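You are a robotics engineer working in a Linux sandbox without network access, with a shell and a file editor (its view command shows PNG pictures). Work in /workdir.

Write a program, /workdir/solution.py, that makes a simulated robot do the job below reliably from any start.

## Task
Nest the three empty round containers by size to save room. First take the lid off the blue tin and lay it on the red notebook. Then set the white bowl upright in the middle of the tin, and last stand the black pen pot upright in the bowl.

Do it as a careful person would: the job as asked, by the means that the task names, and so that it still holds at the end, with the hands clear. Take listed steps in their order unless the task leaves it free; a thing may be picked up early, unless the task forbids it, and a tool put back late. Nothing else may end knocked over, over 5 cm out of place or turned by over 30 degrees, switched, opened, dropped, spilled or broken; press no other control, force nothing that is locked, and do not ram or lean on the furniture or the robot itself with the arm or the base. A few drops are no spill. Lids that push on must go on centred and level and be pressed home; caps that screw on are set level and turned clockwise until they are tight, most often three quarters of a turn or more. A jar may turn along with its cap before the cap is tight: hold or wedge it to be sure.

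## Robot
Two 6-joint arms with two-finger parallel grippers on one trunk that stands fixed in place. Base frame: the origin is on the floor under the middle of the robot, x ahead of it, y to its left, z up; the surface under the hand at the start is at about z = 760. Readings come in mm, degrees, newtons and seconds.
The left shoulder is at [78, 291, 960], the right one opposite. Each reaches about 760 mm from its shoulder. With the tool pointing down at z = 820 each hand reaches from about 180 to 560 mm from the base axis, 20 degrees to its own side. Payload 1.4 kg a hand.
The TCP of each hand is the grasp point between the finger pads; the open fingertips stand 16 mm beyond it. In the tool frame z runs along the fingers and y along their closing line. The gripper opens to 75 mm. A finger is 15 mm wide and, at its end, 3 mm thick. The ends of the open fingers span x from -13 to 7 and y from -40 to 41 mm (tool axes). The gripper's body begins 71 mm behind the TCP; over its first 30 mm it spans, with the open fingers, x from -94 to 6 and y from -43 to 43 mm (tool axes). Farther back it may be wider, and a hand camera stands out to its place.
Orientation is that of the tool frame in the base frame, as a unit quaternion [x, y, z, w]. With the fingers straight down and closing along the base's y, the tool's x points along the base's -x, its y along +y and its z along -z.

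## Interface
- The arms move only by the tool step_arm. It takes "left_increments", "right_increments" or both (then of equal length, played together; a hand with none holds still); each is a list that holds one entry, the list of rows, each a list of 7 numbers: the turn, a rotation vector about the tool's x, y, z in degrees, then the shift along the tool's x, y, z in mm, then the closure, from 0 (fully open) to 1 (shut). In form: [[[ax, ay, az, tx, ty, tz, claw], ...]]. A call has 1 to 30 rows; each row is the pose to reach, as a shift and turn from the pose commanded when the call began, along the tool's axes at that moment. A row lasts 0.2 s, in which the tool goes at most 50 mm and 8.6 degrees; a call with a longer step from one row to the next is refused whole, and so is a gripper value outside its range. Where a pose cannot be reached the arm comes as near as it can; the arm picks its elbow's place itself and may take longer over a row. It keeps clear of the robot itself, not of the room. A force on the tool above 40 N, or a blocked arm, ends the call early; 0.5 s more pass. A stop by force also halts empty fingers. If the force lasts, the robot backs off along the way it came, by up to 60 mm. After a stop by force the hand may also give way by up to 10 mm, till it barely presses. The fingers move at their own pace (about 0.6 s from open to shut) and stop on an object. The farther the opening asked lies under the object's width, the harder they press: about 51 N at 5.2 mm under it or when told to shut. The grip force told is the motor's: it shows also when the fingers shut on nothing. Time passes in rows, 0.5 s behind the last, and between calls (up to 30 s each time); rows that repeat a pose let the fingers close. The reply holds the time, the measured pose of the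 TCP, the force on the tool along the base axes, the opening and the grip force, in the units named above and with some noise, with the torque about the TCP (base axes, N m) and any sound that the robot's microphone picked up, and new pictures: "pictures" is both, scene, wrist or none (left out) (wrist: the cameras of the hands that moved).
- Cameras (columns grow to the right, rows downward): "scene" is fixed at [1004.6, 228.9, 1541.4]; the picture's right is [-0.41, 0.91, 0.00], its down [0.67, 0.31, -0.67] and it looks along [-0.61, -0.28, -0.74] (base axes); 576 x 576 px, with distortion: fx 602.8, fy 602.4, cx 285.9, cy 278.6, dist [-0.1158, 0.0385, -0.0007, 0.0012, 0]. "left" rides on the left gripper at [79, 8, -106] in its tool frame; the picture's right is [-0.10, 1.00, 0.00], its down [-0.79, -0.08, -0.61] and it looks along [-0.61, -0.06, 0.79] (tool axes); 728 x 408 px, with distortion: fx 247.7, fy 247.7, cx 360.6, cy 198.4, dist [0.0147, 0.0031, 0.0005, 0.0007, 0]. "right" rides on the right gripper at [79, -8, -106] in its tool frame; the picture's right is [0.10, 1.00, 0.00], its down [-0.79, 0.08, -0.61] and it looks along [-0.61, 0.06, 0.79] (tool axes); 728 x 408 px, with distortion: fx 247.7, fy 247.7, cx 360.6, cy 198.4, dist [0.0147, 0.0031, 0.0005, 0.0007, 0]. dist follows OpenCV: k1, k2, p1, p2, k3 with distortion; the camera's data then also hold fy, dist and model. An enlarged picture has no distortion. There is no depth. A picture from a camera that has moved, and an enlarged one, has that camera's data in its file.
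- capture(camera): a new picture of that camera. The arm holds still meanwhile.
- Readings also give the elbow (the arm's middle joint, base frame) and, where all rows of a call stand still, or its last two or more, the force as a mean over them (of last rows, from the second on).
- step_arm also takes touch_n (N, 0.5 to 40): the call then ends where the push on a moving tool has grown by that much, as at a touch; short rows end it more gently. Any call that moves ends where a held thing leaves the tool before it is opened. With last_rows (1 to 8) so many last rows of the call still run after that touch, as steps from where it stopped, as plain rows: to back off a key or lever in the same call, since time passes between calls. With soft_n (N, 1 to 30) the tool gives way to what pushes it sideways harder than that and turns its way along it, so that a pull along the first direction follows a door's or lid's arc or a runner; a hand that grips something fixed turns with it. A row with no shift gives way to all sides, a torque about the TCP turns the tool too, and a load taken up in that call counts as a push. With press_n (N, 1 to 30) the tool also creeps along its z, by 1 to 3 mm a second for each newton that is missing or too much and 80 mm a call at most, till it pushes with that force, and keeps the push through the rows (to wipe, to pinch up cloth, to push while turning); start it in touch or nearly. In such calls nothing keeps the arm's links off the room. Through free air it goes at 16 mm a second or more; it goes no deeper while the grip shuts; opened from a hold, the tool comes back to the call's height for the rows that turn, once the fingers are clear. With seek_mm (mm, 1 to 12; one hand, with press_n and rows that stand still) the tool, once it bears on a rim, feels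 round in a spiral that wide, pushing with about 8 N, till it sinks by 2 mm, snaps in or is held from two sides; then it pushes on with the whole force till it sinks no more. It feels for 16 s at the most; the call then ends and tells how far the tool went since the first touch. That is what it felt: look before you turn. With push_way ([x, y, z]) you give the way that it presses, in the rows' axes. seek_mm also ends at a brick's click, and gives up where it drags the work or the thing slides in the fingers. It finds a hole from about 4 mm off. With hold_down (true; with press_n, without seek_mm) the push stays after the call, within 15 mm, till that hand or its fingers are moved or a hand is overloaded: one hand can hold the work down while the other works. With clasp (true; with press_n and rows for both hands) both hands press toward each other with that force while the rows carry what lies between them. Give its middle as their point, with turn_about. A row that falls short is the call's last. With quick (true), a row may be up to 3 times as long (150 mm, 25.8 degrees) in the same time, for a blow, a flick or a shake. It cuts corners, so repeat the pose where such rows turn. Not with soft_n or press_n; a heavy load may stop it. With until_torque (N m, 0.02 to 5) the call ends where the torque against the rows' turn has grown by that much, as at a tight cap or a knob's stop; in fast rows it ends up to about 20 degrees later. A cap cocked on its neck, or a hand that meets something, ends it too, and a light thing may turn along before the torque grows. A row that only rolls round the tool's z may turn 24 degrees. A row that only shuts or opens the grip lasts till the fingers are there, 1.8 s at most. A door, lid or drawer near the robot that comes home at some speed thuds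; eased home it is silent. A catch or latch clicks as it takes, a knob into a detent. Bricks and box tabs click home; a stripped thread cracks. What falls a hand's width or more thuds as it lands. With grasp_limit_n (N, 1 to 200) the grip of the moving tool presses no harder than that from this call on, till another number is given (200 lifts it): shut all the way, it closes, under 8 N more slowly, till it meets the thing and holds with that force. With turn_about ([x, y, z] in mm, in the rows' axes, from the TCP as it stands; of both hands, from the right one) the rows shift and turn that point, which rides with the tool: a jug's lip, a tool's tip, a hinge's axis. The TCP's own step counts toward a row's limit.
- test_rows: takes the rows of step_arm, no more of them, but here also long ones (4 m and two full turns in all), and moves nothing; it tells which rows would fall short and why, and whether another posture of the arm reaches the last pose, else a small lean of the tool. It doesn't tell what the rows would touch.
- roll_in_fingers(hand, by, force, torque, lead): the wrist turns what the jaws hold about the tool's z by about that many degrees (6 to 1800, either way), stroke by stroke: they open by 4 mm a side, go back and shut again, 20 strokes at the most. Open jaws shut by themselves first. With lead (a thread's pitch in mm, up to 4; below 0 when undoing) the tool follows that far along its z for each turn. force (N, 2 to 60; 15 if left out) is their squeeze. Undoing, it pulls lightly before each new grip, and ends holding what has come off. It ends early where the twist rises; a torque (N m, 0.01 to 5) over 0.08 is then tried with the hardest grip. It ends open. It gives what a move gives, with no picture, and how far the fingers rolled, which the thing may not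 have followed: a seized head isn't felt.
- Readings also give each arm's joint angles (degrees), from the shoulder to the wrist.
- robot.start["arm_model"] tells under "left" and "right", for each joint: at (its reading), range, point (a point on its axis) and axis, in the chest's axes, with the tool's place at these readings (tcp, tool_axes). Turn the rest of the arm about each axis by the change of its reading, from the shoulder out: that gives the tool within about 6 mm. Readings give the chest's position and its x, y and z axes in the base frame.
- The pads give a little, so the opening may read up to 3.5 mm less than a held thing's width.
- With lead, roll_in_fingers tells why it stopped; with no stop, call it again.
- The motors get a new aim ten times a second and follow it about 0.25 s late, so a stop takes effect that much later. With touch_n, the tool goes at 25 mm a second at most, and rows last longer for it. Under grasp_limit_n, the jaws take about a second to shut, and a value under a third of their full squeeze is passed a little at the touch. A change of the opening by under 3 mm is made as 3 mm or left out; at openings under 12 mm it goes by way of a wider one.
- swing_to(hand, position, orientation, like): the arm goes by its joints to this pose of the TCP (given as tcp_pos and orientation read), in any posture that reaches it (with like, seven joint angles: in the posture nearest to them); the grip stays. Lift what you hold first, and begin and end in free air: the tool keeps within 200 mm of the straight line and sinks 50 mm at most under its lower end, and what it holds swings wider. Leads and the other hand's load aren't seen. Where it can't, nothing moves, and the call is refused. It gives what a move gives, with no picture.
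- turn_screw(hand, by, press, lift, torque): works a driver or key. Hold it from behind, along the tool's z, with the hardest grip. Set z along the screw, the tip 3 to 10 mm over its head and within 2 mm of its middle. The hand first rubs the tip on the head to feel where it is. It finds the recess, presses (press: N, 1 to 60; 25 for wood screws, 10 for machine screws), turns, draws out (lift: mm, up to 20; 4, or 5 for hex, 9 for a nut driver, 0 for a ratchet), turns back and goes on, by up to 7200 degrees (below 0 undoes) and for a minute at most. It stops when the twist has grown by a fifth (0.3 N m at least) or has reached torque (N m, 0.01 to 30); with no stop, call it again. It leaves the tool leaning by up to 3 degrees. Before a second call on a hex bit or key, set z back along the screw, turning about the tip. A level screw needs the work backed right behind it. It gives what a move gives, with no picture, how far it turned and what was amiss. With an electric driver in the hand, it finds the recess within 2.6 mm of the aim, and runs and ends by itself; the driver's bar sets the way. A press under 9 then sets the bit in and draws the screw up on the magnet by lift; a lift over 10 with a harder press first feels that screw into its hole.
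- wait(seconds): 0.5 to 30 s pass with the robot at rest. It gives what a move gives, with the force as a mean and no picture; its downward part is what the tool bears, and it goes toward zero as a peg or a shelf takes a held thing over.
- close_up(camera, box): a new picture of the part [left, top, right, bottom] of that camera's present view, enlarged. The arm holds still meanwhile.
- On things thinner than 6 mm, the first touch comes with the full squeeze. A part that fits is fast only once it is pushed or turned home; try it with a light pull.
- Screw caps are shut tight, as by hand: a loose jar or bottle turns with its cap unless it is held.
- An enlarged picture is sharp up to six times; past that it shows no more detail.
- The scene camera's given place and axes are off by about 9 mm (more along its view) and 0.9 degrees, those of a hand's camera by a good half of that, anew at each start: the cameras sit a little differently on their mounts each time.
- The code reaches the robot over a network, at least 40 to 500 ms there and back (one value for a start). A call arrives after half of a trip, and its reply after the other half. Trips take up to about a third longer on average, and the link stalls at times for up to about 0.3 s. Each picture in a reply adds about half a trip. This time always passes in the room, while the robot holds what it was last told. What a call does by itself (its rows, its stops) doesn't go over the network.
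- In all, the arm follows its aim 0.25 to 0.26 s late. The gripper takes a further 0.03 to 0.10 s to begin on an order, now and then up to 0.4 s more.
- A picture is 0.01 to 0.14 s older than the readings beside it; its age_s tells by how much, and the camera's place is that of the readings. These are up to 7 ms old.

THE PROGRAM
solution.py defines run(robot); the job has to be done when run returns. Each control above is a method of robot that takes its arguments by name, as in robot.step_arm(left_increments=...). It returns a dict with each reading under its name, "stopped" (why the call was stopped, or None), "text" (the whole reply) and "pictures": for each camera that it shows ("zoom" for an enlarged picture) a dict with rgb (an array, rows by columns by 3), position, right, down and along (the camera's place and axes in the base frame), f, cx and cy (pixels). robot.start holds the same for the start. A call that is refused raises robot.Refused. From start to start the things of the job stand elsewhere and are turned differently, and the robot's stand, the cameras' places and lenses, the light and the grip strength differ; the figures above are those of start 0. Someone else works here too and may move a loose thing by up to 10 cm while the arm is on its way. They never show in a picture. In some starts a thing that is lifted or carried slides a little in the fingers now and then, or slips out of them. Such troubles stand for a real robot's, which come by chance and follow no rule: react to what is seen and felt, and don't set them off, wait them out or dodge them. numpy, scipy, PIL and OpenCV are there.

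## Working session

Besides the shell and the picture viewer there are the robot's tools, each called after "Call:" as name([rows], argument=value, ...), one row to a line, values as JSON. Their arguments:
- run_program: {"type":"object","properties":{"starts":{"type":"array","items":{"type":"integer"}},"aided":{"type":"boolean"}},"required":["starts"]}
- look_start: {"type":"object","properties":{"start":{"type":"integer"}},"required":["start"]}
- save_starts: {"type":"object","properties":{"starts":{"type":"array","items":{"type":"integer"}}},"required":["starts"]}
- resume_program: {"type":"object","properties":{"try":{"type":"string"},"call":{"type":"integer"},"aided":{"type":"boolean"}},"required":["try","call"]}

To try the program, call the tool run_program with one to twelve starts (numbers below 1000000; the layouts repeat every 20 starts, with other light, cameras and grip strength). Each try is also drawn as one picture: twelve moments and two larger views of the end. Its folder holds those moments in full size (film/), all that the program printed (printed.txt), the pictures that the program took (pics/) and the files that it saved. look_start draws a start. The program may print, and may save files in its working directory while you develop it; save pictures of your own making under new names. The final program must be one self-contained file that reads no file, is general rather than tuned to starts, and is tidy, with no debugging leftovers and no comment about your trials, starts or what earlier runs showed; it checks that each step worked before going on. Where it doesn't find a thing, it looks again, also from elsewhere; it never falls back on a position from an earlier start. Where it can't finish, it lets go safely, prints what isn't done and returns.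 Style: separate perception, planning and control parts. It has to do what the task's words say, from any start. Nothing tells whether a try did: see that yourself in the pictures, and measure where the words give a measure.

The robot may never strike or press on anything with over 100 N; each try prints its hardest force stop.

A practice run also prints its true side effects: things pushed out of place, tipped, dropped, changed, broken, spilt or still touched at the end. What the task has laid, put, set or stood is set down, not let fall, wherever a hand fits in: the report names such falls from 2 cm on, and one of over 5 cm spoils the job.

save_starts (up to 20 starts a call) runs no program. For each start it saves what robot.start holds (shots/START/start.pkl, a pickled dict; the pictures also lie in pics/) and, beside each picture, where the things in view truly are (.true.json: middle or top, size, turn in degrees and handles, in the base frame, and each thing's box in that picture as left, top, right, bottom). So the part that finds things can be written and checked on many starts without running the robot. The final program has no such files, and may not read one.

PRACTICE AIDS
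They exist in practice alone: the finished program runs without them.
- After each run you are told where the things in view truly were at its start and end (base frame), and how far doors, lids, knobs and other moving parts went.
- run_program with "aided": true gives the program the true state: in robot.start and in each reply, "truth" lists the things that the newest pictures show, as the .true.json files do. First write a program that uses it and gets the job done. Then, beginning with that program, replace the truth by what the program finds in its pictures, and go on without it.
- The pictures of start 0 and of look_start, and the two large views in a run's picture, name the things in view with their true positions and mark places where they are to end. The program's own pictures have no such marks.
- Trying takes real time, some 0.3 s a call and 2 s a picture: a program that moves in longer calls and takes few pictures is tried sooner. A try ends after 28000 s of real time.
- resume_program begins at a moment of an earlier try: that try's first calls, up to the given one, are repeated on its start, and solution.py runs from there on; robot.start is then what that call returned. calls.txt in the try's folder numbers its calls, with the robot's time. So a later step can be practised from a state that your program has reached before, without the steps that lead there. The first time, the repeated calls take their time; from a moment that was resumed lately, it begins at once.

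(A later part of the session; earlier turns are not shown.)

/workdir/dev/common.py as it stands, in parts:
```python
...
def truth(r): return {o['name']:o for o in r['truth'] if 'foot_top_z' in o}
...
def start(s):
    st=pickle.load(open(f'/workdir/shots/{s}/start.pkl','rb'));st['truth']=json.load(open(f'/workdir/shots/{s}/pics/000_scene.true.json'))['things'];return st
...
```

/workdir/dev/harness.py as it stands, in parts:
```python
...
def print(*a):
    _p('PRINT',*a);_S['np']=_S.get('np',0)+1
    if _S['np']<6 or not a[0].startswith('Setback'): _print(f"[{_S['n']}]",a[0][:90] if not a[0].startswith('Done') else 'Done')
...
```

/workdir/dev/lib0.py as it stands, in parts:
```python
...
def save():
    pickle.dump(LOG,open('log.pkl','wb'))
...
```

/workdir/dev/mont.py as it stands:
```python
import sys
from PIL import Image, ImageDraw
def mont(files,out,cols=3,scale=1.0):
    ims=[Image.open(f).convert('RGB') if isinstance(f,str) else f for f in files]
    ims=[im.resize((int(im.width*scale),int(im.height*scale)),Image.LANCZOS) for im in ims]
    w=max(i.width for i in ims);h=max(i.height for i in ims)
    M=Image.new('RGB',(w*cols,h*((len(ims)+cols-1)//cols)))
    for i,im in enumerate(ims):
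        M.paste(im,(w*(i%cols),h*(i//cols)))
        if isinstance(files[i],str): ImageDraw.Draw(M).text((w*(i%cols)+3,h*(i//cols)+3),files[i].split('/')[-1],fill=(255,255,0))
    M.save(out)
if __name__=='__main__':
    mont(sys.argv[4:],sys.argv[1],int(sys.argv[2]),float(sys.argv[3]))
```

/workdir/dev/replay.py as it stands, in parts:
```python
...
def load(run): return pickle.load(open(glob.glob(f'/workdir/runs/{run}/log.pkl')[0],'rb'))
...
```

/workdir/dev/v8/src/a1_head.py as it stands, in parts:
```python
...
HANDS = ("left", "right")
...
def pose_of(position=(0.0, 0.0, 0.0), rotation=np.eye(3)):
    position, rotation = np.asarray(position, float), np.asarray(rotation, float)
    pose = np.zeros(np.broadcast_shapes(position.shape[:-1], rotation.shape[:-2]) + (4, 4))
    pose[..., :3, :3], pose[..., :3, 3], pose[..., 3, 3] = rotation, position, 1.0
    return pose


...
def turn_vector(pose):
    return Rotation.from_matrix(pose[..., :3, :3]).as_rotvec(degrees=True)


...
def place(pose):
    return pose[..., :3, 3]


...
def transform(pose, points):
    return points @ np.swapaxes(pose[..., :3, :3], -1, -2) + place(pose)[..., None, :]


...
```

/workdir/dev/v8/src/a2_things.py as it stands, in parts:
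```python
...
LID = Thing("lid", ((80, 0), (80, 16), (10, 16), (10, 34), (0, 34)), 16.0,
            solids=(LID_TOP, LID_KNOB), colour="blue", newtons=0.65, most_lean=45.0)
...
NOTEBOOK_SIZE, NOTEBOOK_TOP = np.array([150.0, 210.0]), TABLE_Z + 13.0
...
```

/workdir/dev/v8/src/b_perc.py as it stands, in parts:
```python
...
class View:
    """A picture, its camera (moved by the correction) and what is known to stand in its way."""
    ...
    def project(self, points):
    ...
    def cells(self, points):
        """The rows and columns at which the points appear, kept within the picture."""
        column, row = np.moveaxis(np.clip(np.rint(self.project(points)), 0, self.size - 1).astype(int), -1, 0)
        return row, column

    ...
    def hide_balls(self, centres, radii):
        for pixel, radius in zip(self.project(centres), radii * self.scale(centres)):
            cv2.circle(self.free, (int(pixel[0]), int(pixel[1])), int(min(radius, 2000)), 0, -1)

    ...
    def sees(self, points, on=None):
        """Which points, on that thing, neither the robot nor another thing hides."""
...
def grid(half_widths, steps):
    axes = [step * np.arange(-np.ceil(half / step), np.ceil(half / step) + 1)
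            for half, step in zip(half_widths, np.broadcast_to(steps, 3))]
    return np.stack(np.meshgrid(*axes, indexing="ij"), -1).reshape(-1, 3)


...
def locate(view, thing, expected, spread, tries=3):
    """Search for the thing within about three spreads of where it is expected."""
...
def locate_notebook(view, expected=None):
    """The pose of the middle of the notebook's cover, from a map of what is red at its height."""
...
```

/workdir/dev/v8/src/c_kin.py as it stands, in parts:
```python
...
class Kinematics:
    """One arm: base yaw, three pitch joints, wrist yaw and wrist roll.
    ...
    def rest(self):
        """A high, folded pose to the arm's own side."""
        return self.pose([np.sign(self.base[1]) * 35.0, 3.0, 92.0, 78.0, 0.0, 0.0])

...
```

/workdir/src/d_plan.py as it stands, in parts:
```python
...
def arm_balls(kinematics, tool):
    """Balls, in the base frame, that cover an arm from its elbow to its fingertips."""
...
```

```bash
cd /workdir; cat src/b_perc.py
```

```text
# ======================================================================================
# Perception
# ======================================================================================

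class View:
    """A picture, its camera (moved by the correction) and what is known to stand in its way."""

    def __init__(self, picture, correction=np.eye(4)):
        self.axes = np.array([picture[name] for name in ("right", "down", "along")], float) @ correction[:3, :3].T
        self.origin = transform(correction, np.array([picture["position"]], float))[0]
        self.focal = np.array([picture["f"], picture.get("fy", picture["f"])], float)
        self.centre = np.array([picture["cx"], picture["cy"]], float)
        self.distortion = np.asarray(picture.get("dist", np.zeros(5)), float)
        self.rgb = np.asarray(picture["rgb"])[..., :3].astype(np.float32)
        self.lab = cv2.cvtColor(self.rgb / 255.0, cv2.COLOR_RGB2Lab) * np.float32([1.0, 1.5, 1.5])
        self.size = np.array(self.rgb.shape[1::-1])
        self.free = np.zeros(self.rgb.shape[:2], np.uint8)
        self.free[3:-3, 3:-3] = 1
        self.things = {}

    def flat(self, points):
        local = (points - self.origin) @ self.axes.T
        return np.clip(local[..., :2] / np.maximum(local[..., 2:], 1.0), -3.0, 3.0)

    def project(self, points):
        x, y = np.moveaxis(self.flat(points), -1, 0)
        k1, k2, p1, p2, k3 = self.distortion
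        square = x * x + y * y
        gain = 1 + square * (k1 + square * (k2 + square * k3))
        bent = np.stack([x * gain + 2 * p1 * x * y + p2 * (square + 2 * x * x),
                         y * gain + p1 * (square + 2 * y * y) + 2 * p2 * x * y], -1)
        return bent * self.focal + self.centre

    def scale(self, points):
        """Pixels to the millimetre at those points."""
        return self.focal[0] / np.maximum((points - self.origin) @ self.axes[2], 1.0)

    def cells(self, points):
        """The rows and columns at which the points appear, kept within the picture."""
        column, row = np.moveaxis(np.clip(np.rint(self.project(points)), 0, self.size - 1).astype(int), -1, 0)
        return row, column

    def sample(self, pixels):
        pixels = pixels.astype(np.float32)
        return cv2.remap(self.lab, pixels[..., 0], pixels[..., 1], cv2.INTER_LINEAR, borderMode=cv2.BORDER_REPLICATE)

    def hide_hull(self, points, border):
        hull = cv2.convexHull(np.rint(self.project(points)).astype(np.int32))
        cv2.fillConvexPoly(self.free, hull, 0)
        cv2.polylines(self.free, [hull], True, 0, border)

    def hide_balls(self, centres, radii):
        for pixel, radius in zip(self.project(centres), radii * self.scale(centres)):
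            cv2.circle(self.free, (int(pixel[0]), int(pixel[1])), int(min(radius, 2000)), 0, -1)

    def behind(self, points, profile, pose, skip, thickness):
        """Which points a round wall hides, leaving out the first skip mm of each line of sight."""
        sights = self.origin - points
        reaches = np.minimum(np.arange(skip, 240.0, 2 * thickness), length(sights)[:, None])
        local = transform(inverse(pose), points[:, None] + unit(sights)[:, None] * reaches[..., None])
        section = np.stack([length(local[..., :2]), local[..., 2]], -1)
        hidden = np.zeros(len(points), bool)
        for first, last in zip(np.array(profile[:-1], float), np.array(profile[1:], float)):
            share = np.clip((section - first) @ (last - first) / length(last - first) ** 2, 0.0, 1.0)
            hidden |= (length(section - first - share[..., None] * (last - first)) < thickness).any(1)
        return hidden

    def sees(self, points, on=None):
        """Which points, on that thing, neither the robot nor another thing hides."""
        seen = self.free[self.cells(points)] > 0
        for thing, pose in self.things.items():
            if thing is not NOTEBOOK and (on is None or thing.name != on.name):
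                sights = unit(self.origin - points)
                close = seen & (length(np.cross(thing.middle(pose) - points, sights)) < 115.0)
                seen[close] = ~self.behind(points[close], thing.wall, pose, 5.0, 2.5)
        return seen

    def noise(self, point):
        """The covariance of a fitted position and axis there: range is the least sure."""
        sight = point - self.origin
        return linalg.block_diag(0.6 ** 2 * np.eye(3) + 0.007 ** 2 * np.outer(sight, sight), 0.7 ** 2 * np.eye(3))

    def box(self, points, border):
        """The part of the picture, in its own proportions, that holds the points."""
        pixels = np.clip(self.project(points), 0, self.size - 1)
        low, high = pixels.min(0), pixels.max(0)
        share = ((high - low + 2 * border * self.scale(points.mean(0))) / self.size).max()
        half = np.clip(share, 1 / 6, 1.0) * (self.size - 1) / 2
        middle = np.clip((low + high) / 2, half, self.size - 1 - half)
        return [int(round(value)) for value in (*(middle - half), *(middle + half))]


@dataclass
class Edges:
    """A thing's edges as one view shows them, cut into short stretches of nine points each."""
    points: np.ndarray
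    normals: np.ndarray
    outer: np.ndarray

    def __getitem__(self, chosen):
        return Edges(self.points[chosen], self.normals[chosen], self.outer[chosen])

    def __len__(self):
        return len(self.points)

    @property
    def middles(self):
        return self.points[:, 4]


def solid_outline(profile, pose, view):
    points = transform(pose, revolve(profile, 120).reshape(-1, 3))
    hull = cv2.convexHull(view.flat(points).astype(np.float32) * 1000, returnPoints=False)[:, 0]
    return points[np.r_[hull, hull[0]]]


def ring_outlines(section, pose, view):
    """The two closed curves along which lines of sight graze a ring."""
    section, eye = np.asarray(section), transform(inverse(pose), view.origin[None])[0]
    points = revolve(section, 120)
    sights = section - np.c_[unit(points[:, 0, :2]) @ eye[:2], np.full(len(points), eye[2])][:, None]
    mean = sights.mean(1, keepdims=True)
    angles = np.arctan2(mean[..., 0] * sights[..., 1] - mean[..., 1] * sights[..., 0], np.sum(mean * sights, -1))
    around = np.r_[np.arange(len(points)), 0]
    return [transform(pose, points[around, pick[around]]) for pick in (angles.argmax(1), angles.argmin(1))]


def tube_flanks(radius, low, high, pose, view):
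    eye = transform(inverse(pose), view.origin[None])[0]
    if length(eye[:2]) < 1.5 * radius:
        return []
    angles = np.arctan2(eye[1], eye[0]) + np.array([-1, 1]) * np.arccos(radius / length(eye[:2]))
    return [transform(pose, np.array([(radius * np.cos(angle), radius * np.sin(angle), z) for z in (low, high)]))
            for angle in angles]


def stretches(curve, view, stretch):
    """Cut a curve into stretches of about so many pixels; the normals point outward."""
    run = np.r_[0.0, np.cumsum(length(np.diff(view.project(curve), axis=0)) + 1e-6)]
    count = int(np.clip(run[-1] / stretch + 0.5, 6 if len(curve) > 2 else 1, 110))
    at = (np.arange(count * 9) + 0.5) / (count * 9) * run[-1]
    points = np.stack([np.interp(at, run, column) for column in curve.T], -1)
    pixels = view.project(points)
    normals = unit(ndimage.uniform_filter1d(np.gradient(pixels, axis=0), 3, axis=0))[:, ::-1] * (1, -1)
    normals *= 1.0 if np.sum(normals * (pixels - pixels.mean(0))) >= 0 else -1.0
    return points.reshape(count, 9, 3), normals.reshape(count, 9, 2)


def edges_of(thing, pose, view, stretch=16.0):
    curves = [solid_outline(profile, pose, view) for profile in thing.solids]
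    for section in thing.rings:
        curves += ring_outlines(section, pose, view)[bool(thing.solids):]
    for tube in thing.tubes:
        curves += tube_flanks(*tube, pose, view)
    curves += [transform(pose, line[index:index + 2]) for line in thing.lines for index in range(len(line) - 1)]
    points, normals = zip(*(stretches(curve, view, stretch) for curve in curves))
    outer = np.arange(sum(map(len, points))) < len(points[0]) * bool(thing.solids)
    edges = Edges(np.vstack(points), np.vstack(normals), outer)
    for section in thing.rings:
        (inner, low), (outside, high) = np.min(section, 0), np.max(section, 0)
        wall = [((inner + outside) / 2, z) for z in (low, high)]
        edges = edges[~view.behind(edges.middles, wall, pose, 12.0, 1.2)]
    return edges


INWARD_CHANGE = {"white": np.array([1.0, 0.0, 0.0]), "blue": np.array([0.0, 0.0, -1.0]), "grey": np.zeros(3)}


def edge_strength(view, edges, colour, reach, blur):
    """For each stretch, how much of an edge there is at each offset along its normal."""
    step = max(0.5, blur / 2)
    offsets = step * np.arange(-np.ceil((reach + 3 * blur) / step), np.ceil((reach + 3 * blur) / step) + 1)
    pixels = view.project(edges.points)[..., None, :] + edges.normals[..., None, :] * offsets[:, None]
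    strips = view.sample(pixels.reshape(-1, len(offsets), 2)).reshape(*pixels.shape[:3], 3).mean(1)
    change = -2.5 * blur / step * ndimage.gaussian_filter1d(strips, blur / step, axis=1, order=1, mode="nearest")
    expected = INWARD_CHANGE[colour]
    agrees = np.where(edges.outer[:, None] & expected.any(), 0.55 + 0.45 * np.tanh(4 * unit(change) @ expected), 1.0)
    return offsets, np.log1p(length(change) * agrees ** 2 / 2.0)


def nudged(thing, pose, change):
    """The pose shifted, and turned about the middle of the thing's rim, by six numbers."""
    return moved(pose @ pose_of(thing.rim * Z) @ turn(change[3:]) @ pose_of(-thing.rim * Z), change[:3])


def edge_motion(view, edges, thing, pose):
    """How far, in pixels along its normal, each stretch moves with each of the six numbers."""
    here = view.project(edges.middles)
    steps = [nudged(thing, pose, 0.1 * step) @ inverse(pose) for step in np.eye(6)]
    return np.stack([10 * np.sum((view.project(transform(step, edges.middles)) - here) * edges.normals[:, 4], -1)
                     for step in steps], -1)


def best_change(offsets, strength, motion, stiffness, drift, reach):
    """The change that lays most stretches on edges: a narrowing random search."""
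    random = np.random.default_rng(0)
    rows = np.arange(len(motion))
    shape = np.linalg.cholesky(np.linalg.inv(motion.T @ motion / len(motion) / (reach / 4) ** 2 + stiffness))
    mean = best = np.zeros(motion.shape[1])
    for _ in range(6):
        trials = np.vstack([best, mean + random.standard_normal((400, len(mean))) @ shape.T])
        at = np.clip((trials @ motion.T - offsets[0]) / (offsets[1] - offsets[0]), 0, len(offsets) - 1.001)
        index = at.astype(int)
        found = strength[rows, index] * (1 - at + index) + strength[rows, index + 1] * (at - index)
        away = trials + drift
        order = np.argsort(0.01 * np.sum(away @ stiffness * away, -1) - found.mean(1))
        best, elite = trials[order[0]], trials[order[:30]]
        mean = (elite.mean(0) + best) / 2
        shape = np.linalg.cholesky(np.cov(elite.T) + 0.05 * shape @ shape.T)
    return best


def nearest_peaks(offsets, strength, reach):
    """For each stretch the offset of its strongest edge nearby, and whether that edge stands out."""
    peak = (strength[:, 1:-1] >= strength[:, :-2]) & (strength[:, 1:-1] > strength[:, 2:])
    peak &= np.abs(offsets[1:-1]) <= reach
    index = np.argmax(np.where(peak, strength[:, 1:-1], 0.0), 1) + 1
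    before, top, after = (strength[np.arange(len(index)), index + step] for step in (-1, 0, 1))
    between = (after - before) / np.maximum(4 * top - 2 * (before + after), 1e-6)
    return offsets[index] + (offsets[1] - offsets[0]) * between, peak.any(1) & (top > np.median(strength, 1) + 0.3)


@dataclass
class Sighting:
    """A fitted pose, the share of its edges in view and how well the picture bears them out."""
    pose: np.ndarray
    seen: float = 0.0
    support: float = 0.0
    score: float = 0.0
    stands: bool = False

    def __bool__(self):
        return bool(self.seen > 0.25 and self.support > 0.55 and self.score > 0.4)

    @property
    def is_beyond_doubt(self):
        return self.seen > 0.4 and self.support > 0.76

    @property
    def merit(self):
        return bool(self), self.score * np.sqrt(self.seen)


def fit(view, thing, pose, expected, spread, reach=12.0):
    """Lay the thing's edges on those of the picture, starting from pose, within reach pixels.

    spread tells how far it may lie from expected: mm sideways, mm in height and degrees.
    """
    stiffness = np.diag(1.0 / np.repeat(spread, (2, 1, 3)) ** 2)
    for window, blur in ((reach, reach / 6), (reach / 2, reach / 10), (4.0, 1.0), (3.0, 1.0)):
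        every = edges_of(thing, pose, view)
        edges = every[view.sees(every.middles, thing) & view.free[view.cells(every.points)].all(1)]
        if len(edges) < 10:
            return Sighting(pose)
        offsets, strength = edge_strength(view, edges, thing.colour, max(window, 8.0), max(blur, 1.0))
        motion = edge_motion(view, edges, thing, pose)
        drift = np.r_[thing.middle(pose) - thing.middle(expected), turn_vector(inverse(expected) @ pose)]
        before, pose = pose, nudged(thing, pose, best_change(offsets, strength, motion, stiffness, drift, window))
    found, clear = nearest_peaks(offsets, strength, 2.0)
    weights = clear.astype(float)
    for _ in range(4):
        weighted = motion.T * weights
        change = np.linalg.solve(weighted @ motion + stiffness, weighted @ found - stiffness @ drift)
        weights = clear / (1 + ((found - motion @ change) / 0.7) ** 2)
    return Sighting(nudged(thing, before, change), len(edges) / len(every),
                    np.mean(clear & (np.abs(found - motion @ change) < 1.3)),
                    np.mean(strength[:, len(offsets) // 2] - strength.mean(1)))


class EdgeMap:
    """Edge strength by direction, made tolerant, for trying a thing at many places at once."""

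    DIRECTIONS = 12

    def __init__(self, view, tolerance):
        self.view, blur = view, max(0.7, tolerance / 2.5)
        smooth = cv2.GaussianBlur(view.lab, (0, 0), blur)
        across, down = (cv2.Sobel(smooth, cv2.CV_32F, *order, scale=blur / 8) for order in ((1, 0), (0, 1)))
        squares = cv2.merge([cv2.transform(product, np.ones((1, 3)))
                             for product in (across * across, across * down, down * down)])
        maps = np.array([np.log1p(np.sqrt(np.abs(cv2.transform(squares, np.array([[c * c, 2 * c * s, s * s]])))))
                         for c, s in revolve([(1.0, 0.0)], 2 * self.DIRECTIONS)[:self.DIRECTIONS, 0, :2]])
        maps = np.clip(maps - np.roll(maps, self.DIRECTIONS // 2, 0), 0.0, 0.7)
        maps = [cv2.GaussianBlur(layer, (0, 0), 0.6 * tolerance) for layer in maps]
        around = (int(7 * tolerance) * 2 + 1,) * 2
        self.maps = np.array([(layer - 0.7 * cv2.blur(layer, around)) * view.free for layer in maps])

    def scores(self, thing, pose, shifts):
        """How well the thing's edges meet the picture's at each shift of the pose."""
        edges = edges_of(thing, pose, self.view, 8.0)
        edges = edges[:: len(edges) // 120 + 1]
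        angles = np.arctan2(edges.normals[:, 4, 1], edges.normals[:, 4, 0])
        layers = np.rint(angles / np.pi * self.DIRECTIONS).astype(int) % self.DIRECTIONS
        return self.maps[(layers, *self.view.cells(edges.middles + shifts[:, None]))].mean(1)


def grid(half_widths, steps):
    axes = [step * np.arange(-np.ceil(half / step), np.ceil(half / step) + 1)
            for half, step in zip(half_widths, np.broadcast_to(steps, 3))]
    return np.stack(np.meshgrid(*axes, indexing="ij"), -1).reshape(-1, 3)


def best_apart(points, scores, count, apart):
    """The indices of the best scores whose points lie apart from each other."""
    scores, chosen = scores.copy(), []
    while len(chosen) < count and np.isfinite(scores).any():
        chosen.append(int(np.argmax(scores)))
        scores[length(points - points[chosen[-1]]) < apart] = -np.inf
    return chosen


def best_of(sightings):
    return max(sightings, key=lambda sighting: sighting.merit)


def at_best_range(view, thing, sighting, expected, spread):
    """Fit anew from nearer and farther, since edges that run close together can hold a fit at a wrong range."""
    sight = thing.middle(sighting.pose) - view.origin
    starts = [aligned(moved(sighting.pose, share * sight), expected[:3, 2]) for share in (-0.035, -0.012, 0.012, 0.035)]
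    return best_of([sighting] + [fit(view, thing, start, expected, spread, 8.0) for start in starts])


def locate(view, thing, expected, spread, tries=3):
    """Search for the thing within about three spreads of where it is expected."""
    widths, sight = np.repeat(spread[:2], (2, 1)), thing.middle(expected) - view.origin
    scale = view.scale(thing.middle(expected))
    step = max(widths.max() / 5.0, 2.5 / scale)
    across = unit(np.cross(sight, view.axes[1]))
    frame = np.array([across, np.cross(unit(sight), across), unit(sight)])
    steps = step * np.array([1.0, 1.0, max(1.0, length(sight) / max(thing.wall)[0] / 1.5)])
    if widths.min() < widths.max() / 2:
        frame, steps = np.eye(3), np.array([step, step, 2 * step])
    shifts = grid(2.5 * length(frame * widths), steps) @ frame
    shifts = shifts[length(shifts / widths) < 3.0]
    scores = EdgeMap(view, step * scale).scores(thing, expected, shifts)
    starts = [shifts[index] for index in best_apart(shifts @ frame.T / steps, scores, tries, 2.5)]
    best = best_of(fit(view, thing, moved(expected, shift), expected, spread, max(8.0, 2.5 * step * scale))
                   for shift in starts + [np.zeros(3)])
    return at_best_range(view, thing, best, expected, spread) if best and best.support < 0.7 else best


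TABLE_MIDDLE, TABLE_REACH = np.array([520.0, 0.0, 0.0]), (360.0, 720.0, 0.0)


def has_its_colour(view, thing, pose):
    """Whether enough, or little enough, of the thing is blue: that tells its round look-alikes apart."""
    patch = np.zeros_like(view.free)
    cv2.fillConvexPoly(patch, cv2.convexHull(np.c_[view.cells(thing.surface(pose))[::-1]].astype(np.int32)), 1)
    red, _, blue = view.rgb[(patch & view.free) > 0].T
    blueness = (blue - red) / (blue + red + 20.0)
    if len(blueness) == 0:
        return False
    if thing.colour == "blue":
        return np.percentile(blueness, 96) > (0.11 if thing is TIN else 0.21)
    return np.percentile(blueness, 70) < 0.19


def cuts_through(shape, pose, poses):
    """Whether a shape standing there would cut through one of its look-alikes."""
    return shape in LOOK_ALIKES and any(
        14.0 < level_distance(pose, poses[other]) < 90.0 and place(poses[other])[2] < TABLE_Z + 20.0
        for other in LOOK_ALIKES if other in poses)


def stood_on(floor, view, thing, sighting, leeway):
    """The sighting slid along the line of sight onto the floor, if the thing all but stands there.

    A thing that leans or lies is only slid as far as it takes to keep it out of the table.
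    """
    sight = thing.middle(sighting.pose) - view.origin
    upward = sight / min(sight[2], -1.0)
    if lean(sighting.pose) > 10.0:
        depth = max(TABLE_Z - thing.surface(sighting.pose)[:, 2].min(), 0.0)
        return replace(sighting, pose=moved(sighting.pose, depth * upward))
    slide = (floor - place(sighting.pose)[2]) * upward
    if length(slide) > 18.0 * leeway:
        return sighting
    pose = moved(sighting.pose, slide)
    if lean(pose) < 3.0 * leeway:
        pose = pose_of(thing.middle(pose) - thing.rim * Z)
    return replace(sighting, pose=pose, stands=True)


def postures(thing, tilts):
    """The thing leaning by those angles every way round, with its lowest point on the table."""
    poses = [turn(Z, heading) @ turn(X, tilt) for tilt in tilts
             for heading in np.linspace(0, 360, int(22 * np.sin(np.radians(tilt))) + 1, endpoint=False)]
    return [moved(pose, (*-thing.middle(pose)[:2], standing_height(thing) - thing.surface(pose)[:, 2].min()))
            for pose in poses]


def search_table(view, thing, attitudes, middle=TABLE_MIDDLE, reach=TABLE_REACH, count=3):
    """Poses that the picture may show: the attitudes, shifted over that part of the table."""
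    edge_map = EdgeMap(view, max(2.0, 3.0 * view.scale(middle + TABLE_Z * Z)))
    tile, poses, scores = grid((60.0, 60.0, 0.0), 4.0), [], []
    for attitude in attitudes:
        for centre in grid(reach, 120.0) + middle:
            pose = moved(attitude, centre)
            if view.free[view.cells(thing.middle(pose) + tile)].any():
                tile_scores = edge_map.scores(thing, pose, tile)
                for index in best_apart(tile, tile_scores, 2, 30.0):
                    poses.append(moved(pose, tile[index]))
                    scores.append(tile_scores[index])
    poses = np.reshape(poses, (-1, 4, 4))
    best = best_apart(np.c_[thing.middle(poses), 80.0 * poses[:, :3, 2]], np.array(scores), 4 * count, 25.0)
    return [pose for pose in poses[best] if has_its_colour(view, thing, pose)][:count]


def locate_notebook(view, expected=None):
    """The pose of the middle of the notebook's cover, from a map of what is red at its height."""
    cell = 4.0
    middle, reach = (TABLE_MIDDLE, TABLE_REACH) if expected is None else (place(expected), (260.0, 260.0, 0.0))
    points = grid(reach, cell) + (*middle[:2], NOTEBOOK_TOP)
    shape = (2 * int(np.ceil(reach[0] / cell)) + 1, -1)
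    redness = np.clip((view.lab[view.cells(points)][:, 1] - np.median(view.lab[..., 1]) - 17.0) / 5.0, -1.0, 1.0)
    redness = (redness * view.sees(points)).reshape(shape).astype(np.float32)
    offsets = grid((150.0, 150.0, 0.0), cell)
    headings = turn(Z, np.arange(0.0, 180.0, 4.0))
    scores = []
    for heading in headings:
        inside = (NOTEBOOK_SIZE / 2 - np.abs(offsets @ heading[:3, :2])).min(1)
        kernel = np.clip(inside / cell + 0.5, 0.0, 1.0).reshape(int(np.sqrt(len(offsets))), -1)
        scores.append(cv2.filter2D(redness, -1, kernel / kernel.sum(), borderType=cv2.BORDER_CONSTANT).ravel())
    scores = np.array(scores)
    if expected is not None:
        scores -= 0.02 * (1.0 - np.exp(-length(points - place(expected)) / 25.0))
    heading, index = np.unravel_index(np.argmax(scores), scores.shape)
    return moved(headings[heading], points[index]) if scores[heading, index] > 0.12 else None


def locate_held(view, thing, tool, hold):
    """Find a thing in the hand, which may have turned between the finger pads."""
    unturned = locate(view, thing, tool @ hold, (3.0, 3.0, 3.0))
    if unturned and unturned.support > 0.7:
        return unturned
    turned = best_of(locate(view, thing, tool @ turn(Y, angle) @ hold, (4.0, 4.0, 5.0)) for angle in (-21, -8, 8, 21))
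    return unturned if unturned and turned.score < 1.2 * unturned.score else turned


def fit_fingers(view, tool, opening):
    """Where the picture shows the tool, going by the outline of its fingertips."""
    fingers = Thing("fingers", ((opening / 2, 0.0),), lines=both_fingers(FINGER_EDGE, opening))
    return locate(view, fingers, tool, (5.0, 5.0, 0.4))


def levelling(view, standing):
    """The likeliest correction of a camera that makes the things stand upright on the table.

    A thing with a solid outline is measured far better than one of wire mesh, and counts more.
    """
    along = view.axes[2]
    doubt = np.zeros((6, 6))
    doubt[:3, :3], doubt[3:, 3:] = 5.0 ** 2 * np.eye(3) + 12.0 ** 2 * np.outer(along, along), 0.6 ** 2 * np.eye(3)
    rows, misses = [], []
    for thing, pose in standing.items():
        lever = np.radians(np.cross(thing.middle(pose) - view.origin, Z))
        tilt = np.degrees(np.cross(pose[:3, 2], Z))
        errors = np.array([1.5, 0.4, 0.4]) * (1.0 if thing.solids else 4.0)
        rows += list(np.array([np.r_[Z, lever], np.r_[0, 0, 0, X], np.r_[0, 0, 0, Y]]) / errors[:, None])
        misses += list(np.r_[standing_height(thing) + thing.rim - thing.middle(pose)[2], tilt[:2]] / errors)
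    rows = np.reshape(rows, (-1, 6))
    change = np.linalg.solve(rows.T @ rows + inverse(doubt), rows.T @ misses)
    return pose_of(view.origin + change[:3]) @ turn(change[3:]) @ pose_of(-view.origin)
```

```bash
cd /workdir; cat dev/common.py dev/replay.py; cat runs/031_start161/pics/033_scene.json; python3 - <<'E'
from PIL import Image
ims=[Image.open(f'/workdir/runs/031_start161/pics/{n}_scene.png').convert('RGB') for n in ('013','033','041','045')]
M=Image.new('RGB',(1400,350*1))
for i,im in enumerate(ims): M.paste(im.crop((160,90,335,265)).resize((350,350),Image.BICUBIC),(350*i,0))
M.save('/tmp/nb161.png')
E
```

```text
import pickle,json,time,sys,glob
sys.path.insert(0,'/workdir/dev')
from mont import *
exec(''.join(open(f).read() for f in sorted(glob.glob('/workdir/src/[a-%s]*.py'%globals().get('UPTO','f')))))
np.set_printoptions(precision=1, suppress=True, linewidth=200)
NAMES={LID:'lid',SEATED_LID:'lid',TIN:'notions tin',BOWL:'button bowl',POT:'pen pot',NOTEBOOK:'notebook'}
def truth(r): return {o['name']:o for o in r['truth'] if 'foot_top_z' in o}
def tpose(r,k):
    o=truth(r)[NAMES[k]];return pose_of(o['centre'][:2]+[o['foot_top_z'][0]])
def start(s):
    st=pickle.load(open(f'/workdir/shots/{s}/start.pkl','rb'));st['truth']=json.load(open(f'/workdir/shots/{s}/pics/000_scene.true.json'))['things'];return st
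def toolpose(r,hand): return pose_of(r[hand+'_tcp_pos'],Rotation.from_quat(r[hand+'_orientation']).as_matrix())
def draw(view,thing,pose,col=(0,255,0),im=None):
    if im is None:
        im=view.rgb.astype(np.uint8).copy();im[view.free==0]=im[view.free==0]//4*3+np.uint8([40,0,40])
    e=edges_of(thing,pose,view)
    for p,s in zip(view.project(e.middles),view.sees(e.middles,thing)):
        if np.abs(p).max()<5000: cv2.circle(im,(int(round(p[0]*8)),int(round(p[1]*8))),10,col if s else (255,0,0),-1,cv2.LINE_AA,3)
    return im
from common import *
import zlib
THINGS={'lid':LID,'seated':SEATED_LID,'tin':TIN,'bowl':BOWL,'pen pot':POT,'notebook':NOTEBOOK}
def load(run): return pickle.load(open(glob.glob(f'/workdir/runs/{run}/log.pkl')[0],'rb'))
def view_of(d):
    pic=dict(d['pic']);pic['rgb']=cv2.imdecode(d['png'],1)
    v=View(pic,d['corr']);v.free=np.frombuffer(zlib.decompress(d['free']),np.uint8).reshape(v.free.shape).copy()
    v.things={THINGS[k]:p for k,p in d['things'].items()};return v
def locates(log): return [(e[1],e[2]) for e in log if e[0]=='locate']
def steps(log): return [e[1:] for e in log if e[0]=='step']
{"position": [572.3, 493.0, 1597.1], "right": [-0.9346, 0.3558, 0.0], "down": [0.2895, 0.7605, -0.5813], "along": [-0.2068, -0.5433, -0.8137], "f": 520.2, "cx": 285.9, "cy": 278.6, "fy": 519.8, "dist": [-0.1158, 0.0385, -0.0007, 0.0012, 0], "model": "radial", "age_s": 0.038}
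```

View /tmp/nb161.png

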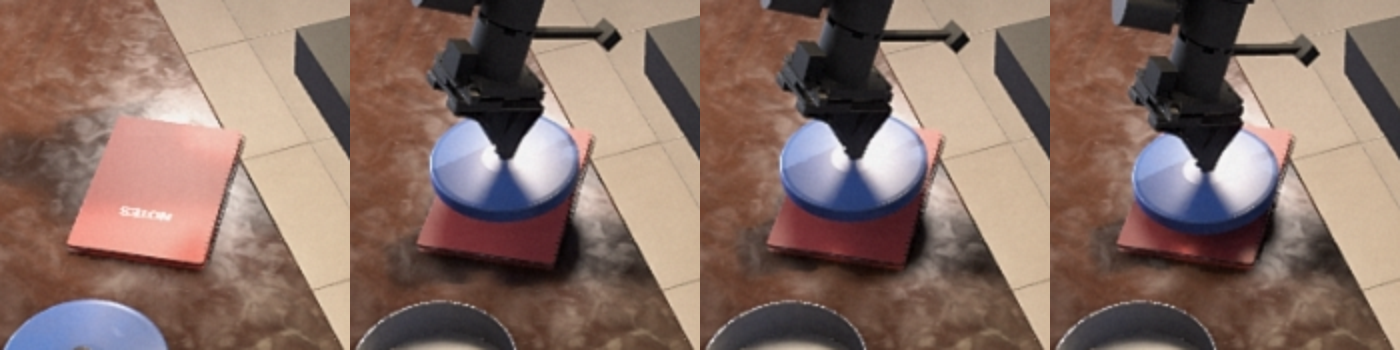

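```bash
cd /workdir; cat > dev/t161.py <<'E'
from common import *
import os
def pic(run,name):
    d=json.load(open(f'/workdir/runs/{run}/pics/{name}.json'));d['rgb']=cv2.imread(f'/workdir/runs/{run}/pics/{name}.png')[...,::-1].copy();return d
def tool_from(p,hand='right'):
    s=1 if hand=='right' else -1
    R=np.array([[0.10*s,1,0],[-0.79,0.08*s,-0.61],[-0.61,0.06*s,0.79]]);u,_,vt=np.linalg.svd(R);R=u@vt
    A=np.array([p[k] for k in('right','down','along')]);Rt=A.T@R
    return pose_of(np.array(p['position'])-Rt@np.array([79,-8*s,-106.]),Rt)
if __name__=='__main__':
    run='031_start161';st=start(1);kin=Kinematics('right',st)
    names=sorted(f[:-4] for f in os.listdir(f'/workdir/runs/{run}/pics') if f.endswith('.png'))
    v=View(pic(run,'013_scene'));nb=locate_notebook(v);print('free',place(nb),turn_vector(nb),'median a',np.median(v.lab[...,1]))
    ims=[]
    def red(v):
        r=np.clip((v.lab[...,1]-np.median(v.lab[...,1])-17)/5,-1,1);im=np.uint8(np.dstack([(r+1)*127]*3));im[v.free==0]=(60,0,60);return im
    def rect(im,v,p,c):
        q=v.project(transform(p,np.array([(a*75,b*105,0) for a,b in((1,1),(1,-1),(-1,-1),(-1,1))],float)));cv2.polylines(im,[np.int32(q)],True,c,1)
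    im=red(v);rect(im,v,nb,(0,255,0));ims.append(im)
    last=None
    for n in names[:60]:
        if n.endswith('right'): last=tool_from(pic(run,n))
        if n.endswith('scene') and int(n[:3])>30:
            v=View(pic(run,n));v.hide_balls(*arm_balls(kin,last))
            g=pose_of(place(last)-30*Z);s=locate(View(pic(run,n)),LID,g,(14,14,3.5));v.things={LID:s.pose}
            new=locate_notebook(v,nb);print(n,place(last),place(s.pose),None if new is None else (place(new),turn_vector(new)))
            if len(ims)<4:
                im=red(v);rect(im,v,nb,(0,255,0))
                if new is not None: rect(im,v,new,(255,0,0))
                ims.append(im)
            if new is not None: nb=new
    cv2.imwrite('/tmp/r161.png',np.hstack([cv2.resize(i[60:300,130:370],None,fx=1.5,fy=1.5,interpolation=cv2.INTER_NEAREST) for i in ims])[...,::-1])
E
cd dev; python3 t161.py
```

```text
free [ 372. -336.  773.] [  0.   0. 148.] median a 6.0234375
033_scene [ 366.  -318.6  846.6] [ 374.6 -321.5  820.2] (array([ 368., -344.,  773.]), array([  0.,   0., 148.]))
041_scene [ 364.5 -328.9  836.8] [ 372.7 -332.5  809.9] (array([ 368., -344.,  773.]), array([  0.,   0., 148.]))
045_scene [ 364.7 -325.8  819.9] [ 372.7 -328.8  795.1] (array([ 512., -544.,  773.]), array([0., 0., 4.]))
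051_scene [ 364.6 -325.8  819.9] [ 372.6 -328.5  795.2] (array([ 496., -608.,  773.]), array([  0.,   0., 160.]))
058_scene [ 489.7 -583.1  848.3] [ 498.2 -587.1  824.7] (array([ 372., -348.,  773.]), array([  0.,   0., 144.]))
064_scene [ 489.8 -583.2  848.5] [ 498.1 -587.1  824.9] (array([ 372., -340.,  773.]), array([  0.,   0., 148.]))
097_scene [392.5  56.4 802.6] [399.2  57.2 774.8] (array([ 372., -340.,  773.]), array([  0.,   0., 148.]))
```

View /tmp/r161.png

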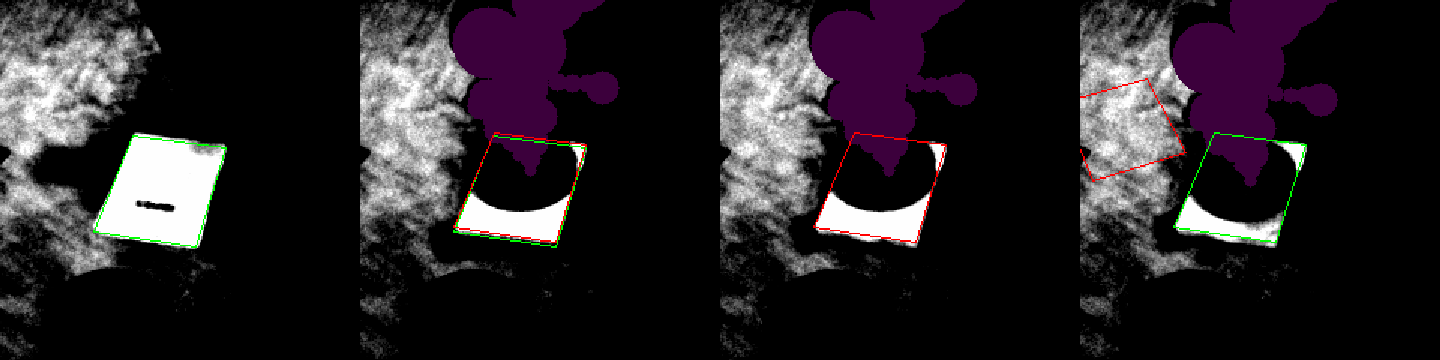

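Call:
save_starts(starts=[1000,1001,1002,1003,1004,1005,1006,1007,1008,1009,1010,1011,1012,1013,1014,1015,1016,1017,1018,1019])

```text
shots/1000: start.pkl, pics/000_scene.true.json, pics/000_right.true.json, pics/000_left.true.json
shots/1001: start.pkl, pics/000_scene.true.json, pics/000_right.true.json, pics/000_left.true.json
shots/1002: start.pkl, pics/000_scene.true.json, pics/000_right.true.json, pics/000_left.true.json
shots/1003: start.pkl, pics/000_scene.true.json, pics/000_right.true.json, pics/000_left.true.json
shots/1004: start.pkl, pics/000_scene.true.json, pics/000_right.true.json, pics/000_left.true.json
shots/1005: start.pkl, pics/000_scene.true.json, pics/000_right.true.json, pics/000_left.true.json
shots/1006: start.pkl, pics/000_scene.true.json, pics/000_right.true.json, pics/000_left.true.json
shots/1007: start.pkl, pics/000_scene.true.json, pics/000_right.true.json, pics/000_left.true.json
shots/1008: start.pkl, pics/000_scene.true.json, pics/000_right.true.json, pics/000_left.true.json
shots/1009: start.pkl, pics/000_scene.true.json, pics/000_right.true.json, pics/000_left.true.json
shots/1010: start.pkl, pics/000_scene.true.json, pics/000_right.true.json, pics/000_left.true.json
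shots/1011: start.pkl, pics/000_scene.true.json, pics/000_right.true.json, pics/000_left.true.json
shots/1012: start.pkl, pics/000_scene.true.json, pics/000_right.true.json, pics/000_left.true.json
shots/1013: start.pkl, pics/000_scene.true.json, pics/000_right.true.json, pics/000_left.true.json
shots/1014: start.pkl, pics/000_scene.true.json, pics/000_right.true.json, pics/000_left.true.json
shots/1015: start.pkl, pics/000_scene.true.json, pics/000_right.true.json, pics/000_left.true.json
shots/1016: start.pkl, pics/000_scene.true.json, pics/000_right.true.json, pics/000_left.true.json
shots/1017: start.pkl, pics/000_scene.true.json, pics/000_right.true.json, pics/000_left.true.json
shots/1018: start.pkl, pics/000_scene.true.json, pics/000_right.true.json, pics/000_left.true.json
shots/1019: start.pkl, pics/000_scene.true.json, pics/000_right.true.json, pics/000_left.true.json
```

```bash
cd /workdir; nproc; ls runs | sed 's/_start.*//' | uniq -c | tr '\n' ';'; echo; ls shots | tr '\n' ' '; df -h . | tail -1; cat dev/mont.py; python3 - <<'E'
import glob
from PIL import Image
fs=sorted(glob.glob('/workdir/runs/*_start1[0-6][0-9]/pics/000_scene.png'),key=lambda f:(int(f.split('start')[1][:3])%20,f))
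seen={};
for f in fs: seen.setdefault(int(f.split('start')[1][:3]),f)
fs=list(seen.values());print(len(fs))
M=Image.new('RGB',(14*110,5*110))
for i,f in enumerate(fs[:70]): M.paste(Image.open(f).convert('RGB').resize((110,110),Image.LANCZOS),(110*(i%14),110*(i//14)))
M.save('/tmp/all.png')
E
```

```text
2
      1 002;      1 003;     11 004;      8 005;      1 006;      1 007;     12 008;      2 009;      1 010;      2 011;     10 012;      5 013;      4 014;      5 015;      1 016;      6 017;     10 018;     10 019;      1 020;      1 021;      1 022;     12 023;     12 024;     10 025;     10 026;      6 027;      6 028;      6 029;      1 030;     10 031;
0 1 10 1000 1001 1002 1003 1004 1005 1006 1007 1008 1009 1010 1011 1012 1013 1014 1015 1016 1017 1018 1019 11 12 13 14 15 16 17 18 19 2 3 4 5 6 7 8 9 /dev/vda        252G   13G   69G  16% /
import sys
from PIL import Image, ImageDraw
def mont(files,out,cols=3,scale=1.0):
    ims=[Image.open(f).convert('RGB') if isinstance(f,str) else f for f in files]
    ims=[im.resize((int(im.width*scale),int(im.height*scale)),Image.LANCZOS) for im in ims]
    w=max(i.width for i in ims);h=max(i.height for i in ims)
    M=Image.new('RGB',(w*cols,h*((len(ims)+cols-1)//cols)))
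    for i,im in enumerate(ims):
        M.paste(im,(w*(i%cols),h*(i//cols)))
        if isinstance(files[i],str): ImageDraw.Draw(M).text((w*(i%cols)+3,h*(i//cols)+3),files[i].split('/')[-1],fill=(255,255,0))
    M.save(out)
if __name__=='__main__':
    mont(sys.argv[4:],sys.argv[1],int(sys.argv[2]),float(sys.argv[3]))
70
```

View /tmp/all.png

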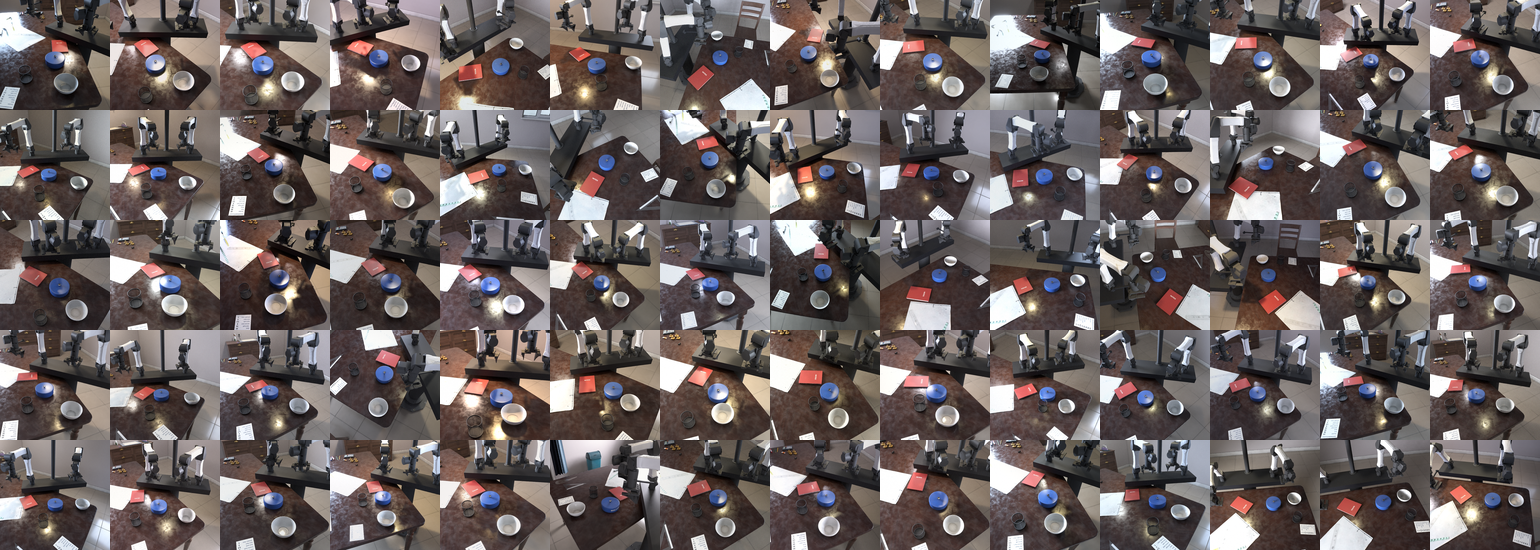

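```bash
cd /workdir; cat > dev/nb_collect.py <<'E'
from t161 import *
import re
part=int(sys.argv[1]);out=[]
runs={}
for d in sorted(glob.glob('/workdir/runs/*_start*')):
    r=os.path.basename(d)
    if int(r[:3])>=12 and int(r[:3]) not in (20,21,22,28,29,30): runs[int(r.split('start')[1])]=r
for k,(s,run) in enumerate(sorted(runs.items())):
    if k%2!=part: continue
    st=start(s%20);T=truth(st)['notebook'];true=pose_of(T['centre'][:2]+[773.])
    names=sorted(f[:-4] for f in os.listdir(f'/workdir/runs/{run}/pics') if f.endswith('.png'))
    kins={h:Kinematics(h,st) for h in HANDS};n_used=0;lidseen=False
    for i,n in enumerate(names):
        if not n.endswith('scene') or n.startswith('000'): continue
        if n_used>=(40 if s==161 else 9): break
        p=pic(run,n);v=View(p);tools={h:kins[h].rest() for h in HANDS};lid=None;kind='rest'
        w=names[i-2].split('_')[1]
        if w in HANDS and not names[i-2].startswith('000') and names[i-1].endswith('zoom'):
            tools[w]=tool_from(pic(run,names[i-2]),w);kind='held'
            sg=locate(v,LID,pose_of(place(tools[w])-28*Z),(14,14,3.5))
            if not sg: continue
            lid=sg.pose;lidseen=True
        elif lidseen:
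            sg=locate(v,LID,pose_of(place(true)),(16,14,3.5))
            if not sg: continue
            lid=sg.pose;kind='lying'
        for h in HANDS: v.hide_balls(*arm_balls(kins[h],tools[h]))
        out.append(dict(run=run,name=n,start=s,kind=kind,lid=lid,free=np.packbits(v.free),true=true,yaw=T['yaw']));n_used+=1
    print(run,[o['kind'][0] for o in out if o['run']==run],flush=True)
pickle.dump(out,open(f'/tmp/nb{part}.pkl','wb'))
E
cd dev; (OMP_NUM_THREADS=1 timeout 560 python3 nb_collect.py 0 > /tmp/nb0.txt 2>&1 &  OMP_NUM_THREADS=1 timeout 560 python3 nb_collect.py 1 > /tmp/nb1.txt 2>&1; wait); wc -l /tmp/nb0.txt /tmp/nb1.txt; tail -n 5 /tmp/nb0.txt /tmp/nb1.txt; ls -la /tmp/nb?.pkl
```

```text
  44 /tmp/nb0.txt
   5 /tmp/nb1.txt
  49 total
==> /tmp/nb0.txt <==
031_start161 ['r', 'r', 'h', 'h', 'h', 'l', 'h', 'h', 'h', 'h', 'l', 'h', 'h', 'h', 'h', 'l', 'h', 'h', 'h', 'h', 'l', 'h', 'h', 'h', 'h', 'l', 'h', 'h', 'h', 'h', 'l', 'h', 'h', 'h', 'h', 'l', 'h', 'h', 'h', 'h']
031_start163 ['r', 'r', 'h', 'h', 'h', 'l', 'l', 'l']
031_start165 ['r', 'r', 'h', 'h', 'h', 'l', 'l', 'l']
031_start167 ['r', 'r', 'h', 'h', 'h', 'l', 'l', 'l']
031_start169 ['r', 'r', 'h', 'h', 'h', 'l', 'l', 'l']

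==> /tmp/nb1.txt <==
Traceback (most recent call last):
  File "/workdir/dev/nb_collect.py", line 17, in <module>
    w=names[i-2].split('_')[1]
      ~~~~~^^^^^
IndexError: list index out of range
-rw-r--r-- 1 agent agent 16599489 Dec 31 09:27 /tmp/nb0.pkl
```

```bash
cd /workdir/dev; sed -i "s/w=names\[i-2\].split('_')\[1\]/w=names[i-2].split('_')[1] if i>=2 else ''/" nb_collect.py; OMP_NUM_THREADS=1 timeout 560 python3 nb_collect.py 1 > /tmp/nb1.txt 2>&1; wc -l /tmp/nb1.txt; tail -n 3 /tmp/nb1.txt
cat > nb_colour.py <<'E'
from t161 import *
D=sum((pickle.load(open(f'/tmp/nb{k}.pkl','rb')) for k in (0,1)),[])
def view(o):
    v=View(pic(o['run'],o['name']));v.free=np.unpackbits(o['free'])[:v.free.size].reshape(v.free.shape)
    v.things={} if o['lid'] is None else {LID:o['lid']};return v
if __name__=='__main__':
    print(len(D),{k:sum(o['kind']==k for o in D) for k in('rest','held','lying')})
    ref={};rows=[]
    for o in D:
        v=view(o)
        if o['kind']=='rest' and o['start'] not in ref: ref[o['start']]=locate_notebook(v)
        if o['start'] not in ref: continue
        nb=ref[o['start']];g=grid((260.,260.,0.),5.);pts=g+place(nb);ins=(NOTEBOOK_SIZE/2-np.abs(g@nb[:3,:2])).min(1);see=v.sees(pts)
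        lab=v.lab[v.cells(pts)];med=np.median(v.lab.reshape(-1,3),0)
        rows.append((o['start'],o['kind'],lab[see&(ins>8)]-med*(0,1,1),lab[see&(ins<-25)]-med*(0,1,1),see[ins>0].mean()))
    pickle.dump((ref,rows),open('/tmp/nbcol.pkl','wb'))
    for kb in (0,.3,.5,.7,.9):
        f=lambda l:l[:,1]-kb*l[:,2]
        lo=np.array([np.percentile(f(r[2]),30) for r in rows if len(r[2])>30]);hi=np.array([np.percentile(f(r[3]),90) for r in rows if len(r[2])>30])
        print(kb,'notebook p30:',np.percentile(lo,[0,1,5,50]),'table p90:',np.percentile(hi,[50,95,99,100]),'gap',np.percentile(lo-hi,[0,1,5,50]))
    print('visible',np.percentile([r[4] for r in rows if r[1]=='held'],[0,5,50]),np.percentile([r[4] for r in rows if r[1]=='lying'],[0,5,50]))
E
python3 nb_colour.py
```

```text
43 /tmp/nb1.txt
031_start164 ['r', 'r', 'h', 'h', 'h', 'l', 'l', 'l', 'l']
031_start166 ['r', 'r', 'h', 'h', 'h', 'l', 'l', 'l']
031_start168 ['r', 'r', 'h', 'h', 'h', 'l', 'l', 'l']
758 {'rest': 180, 'held': 286, 'lying': 292}Traceback (most recent call last):
  File "/workdir/dev/nb_colour.py", line 13, in <module>
    nb=ref[o['start']];g=grid((260.,260.,0.),5.);pts=g+place(nb);ins=(NOTEBOOK_SIZE/2-np.abs(g@nb[:3,:2])).min(1);see=v.sees(pts)
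                                                       ~~~~~^^^^
  File "<string>", line 50, in place
TypeError: 'NoneType' object is not subscriptable
```

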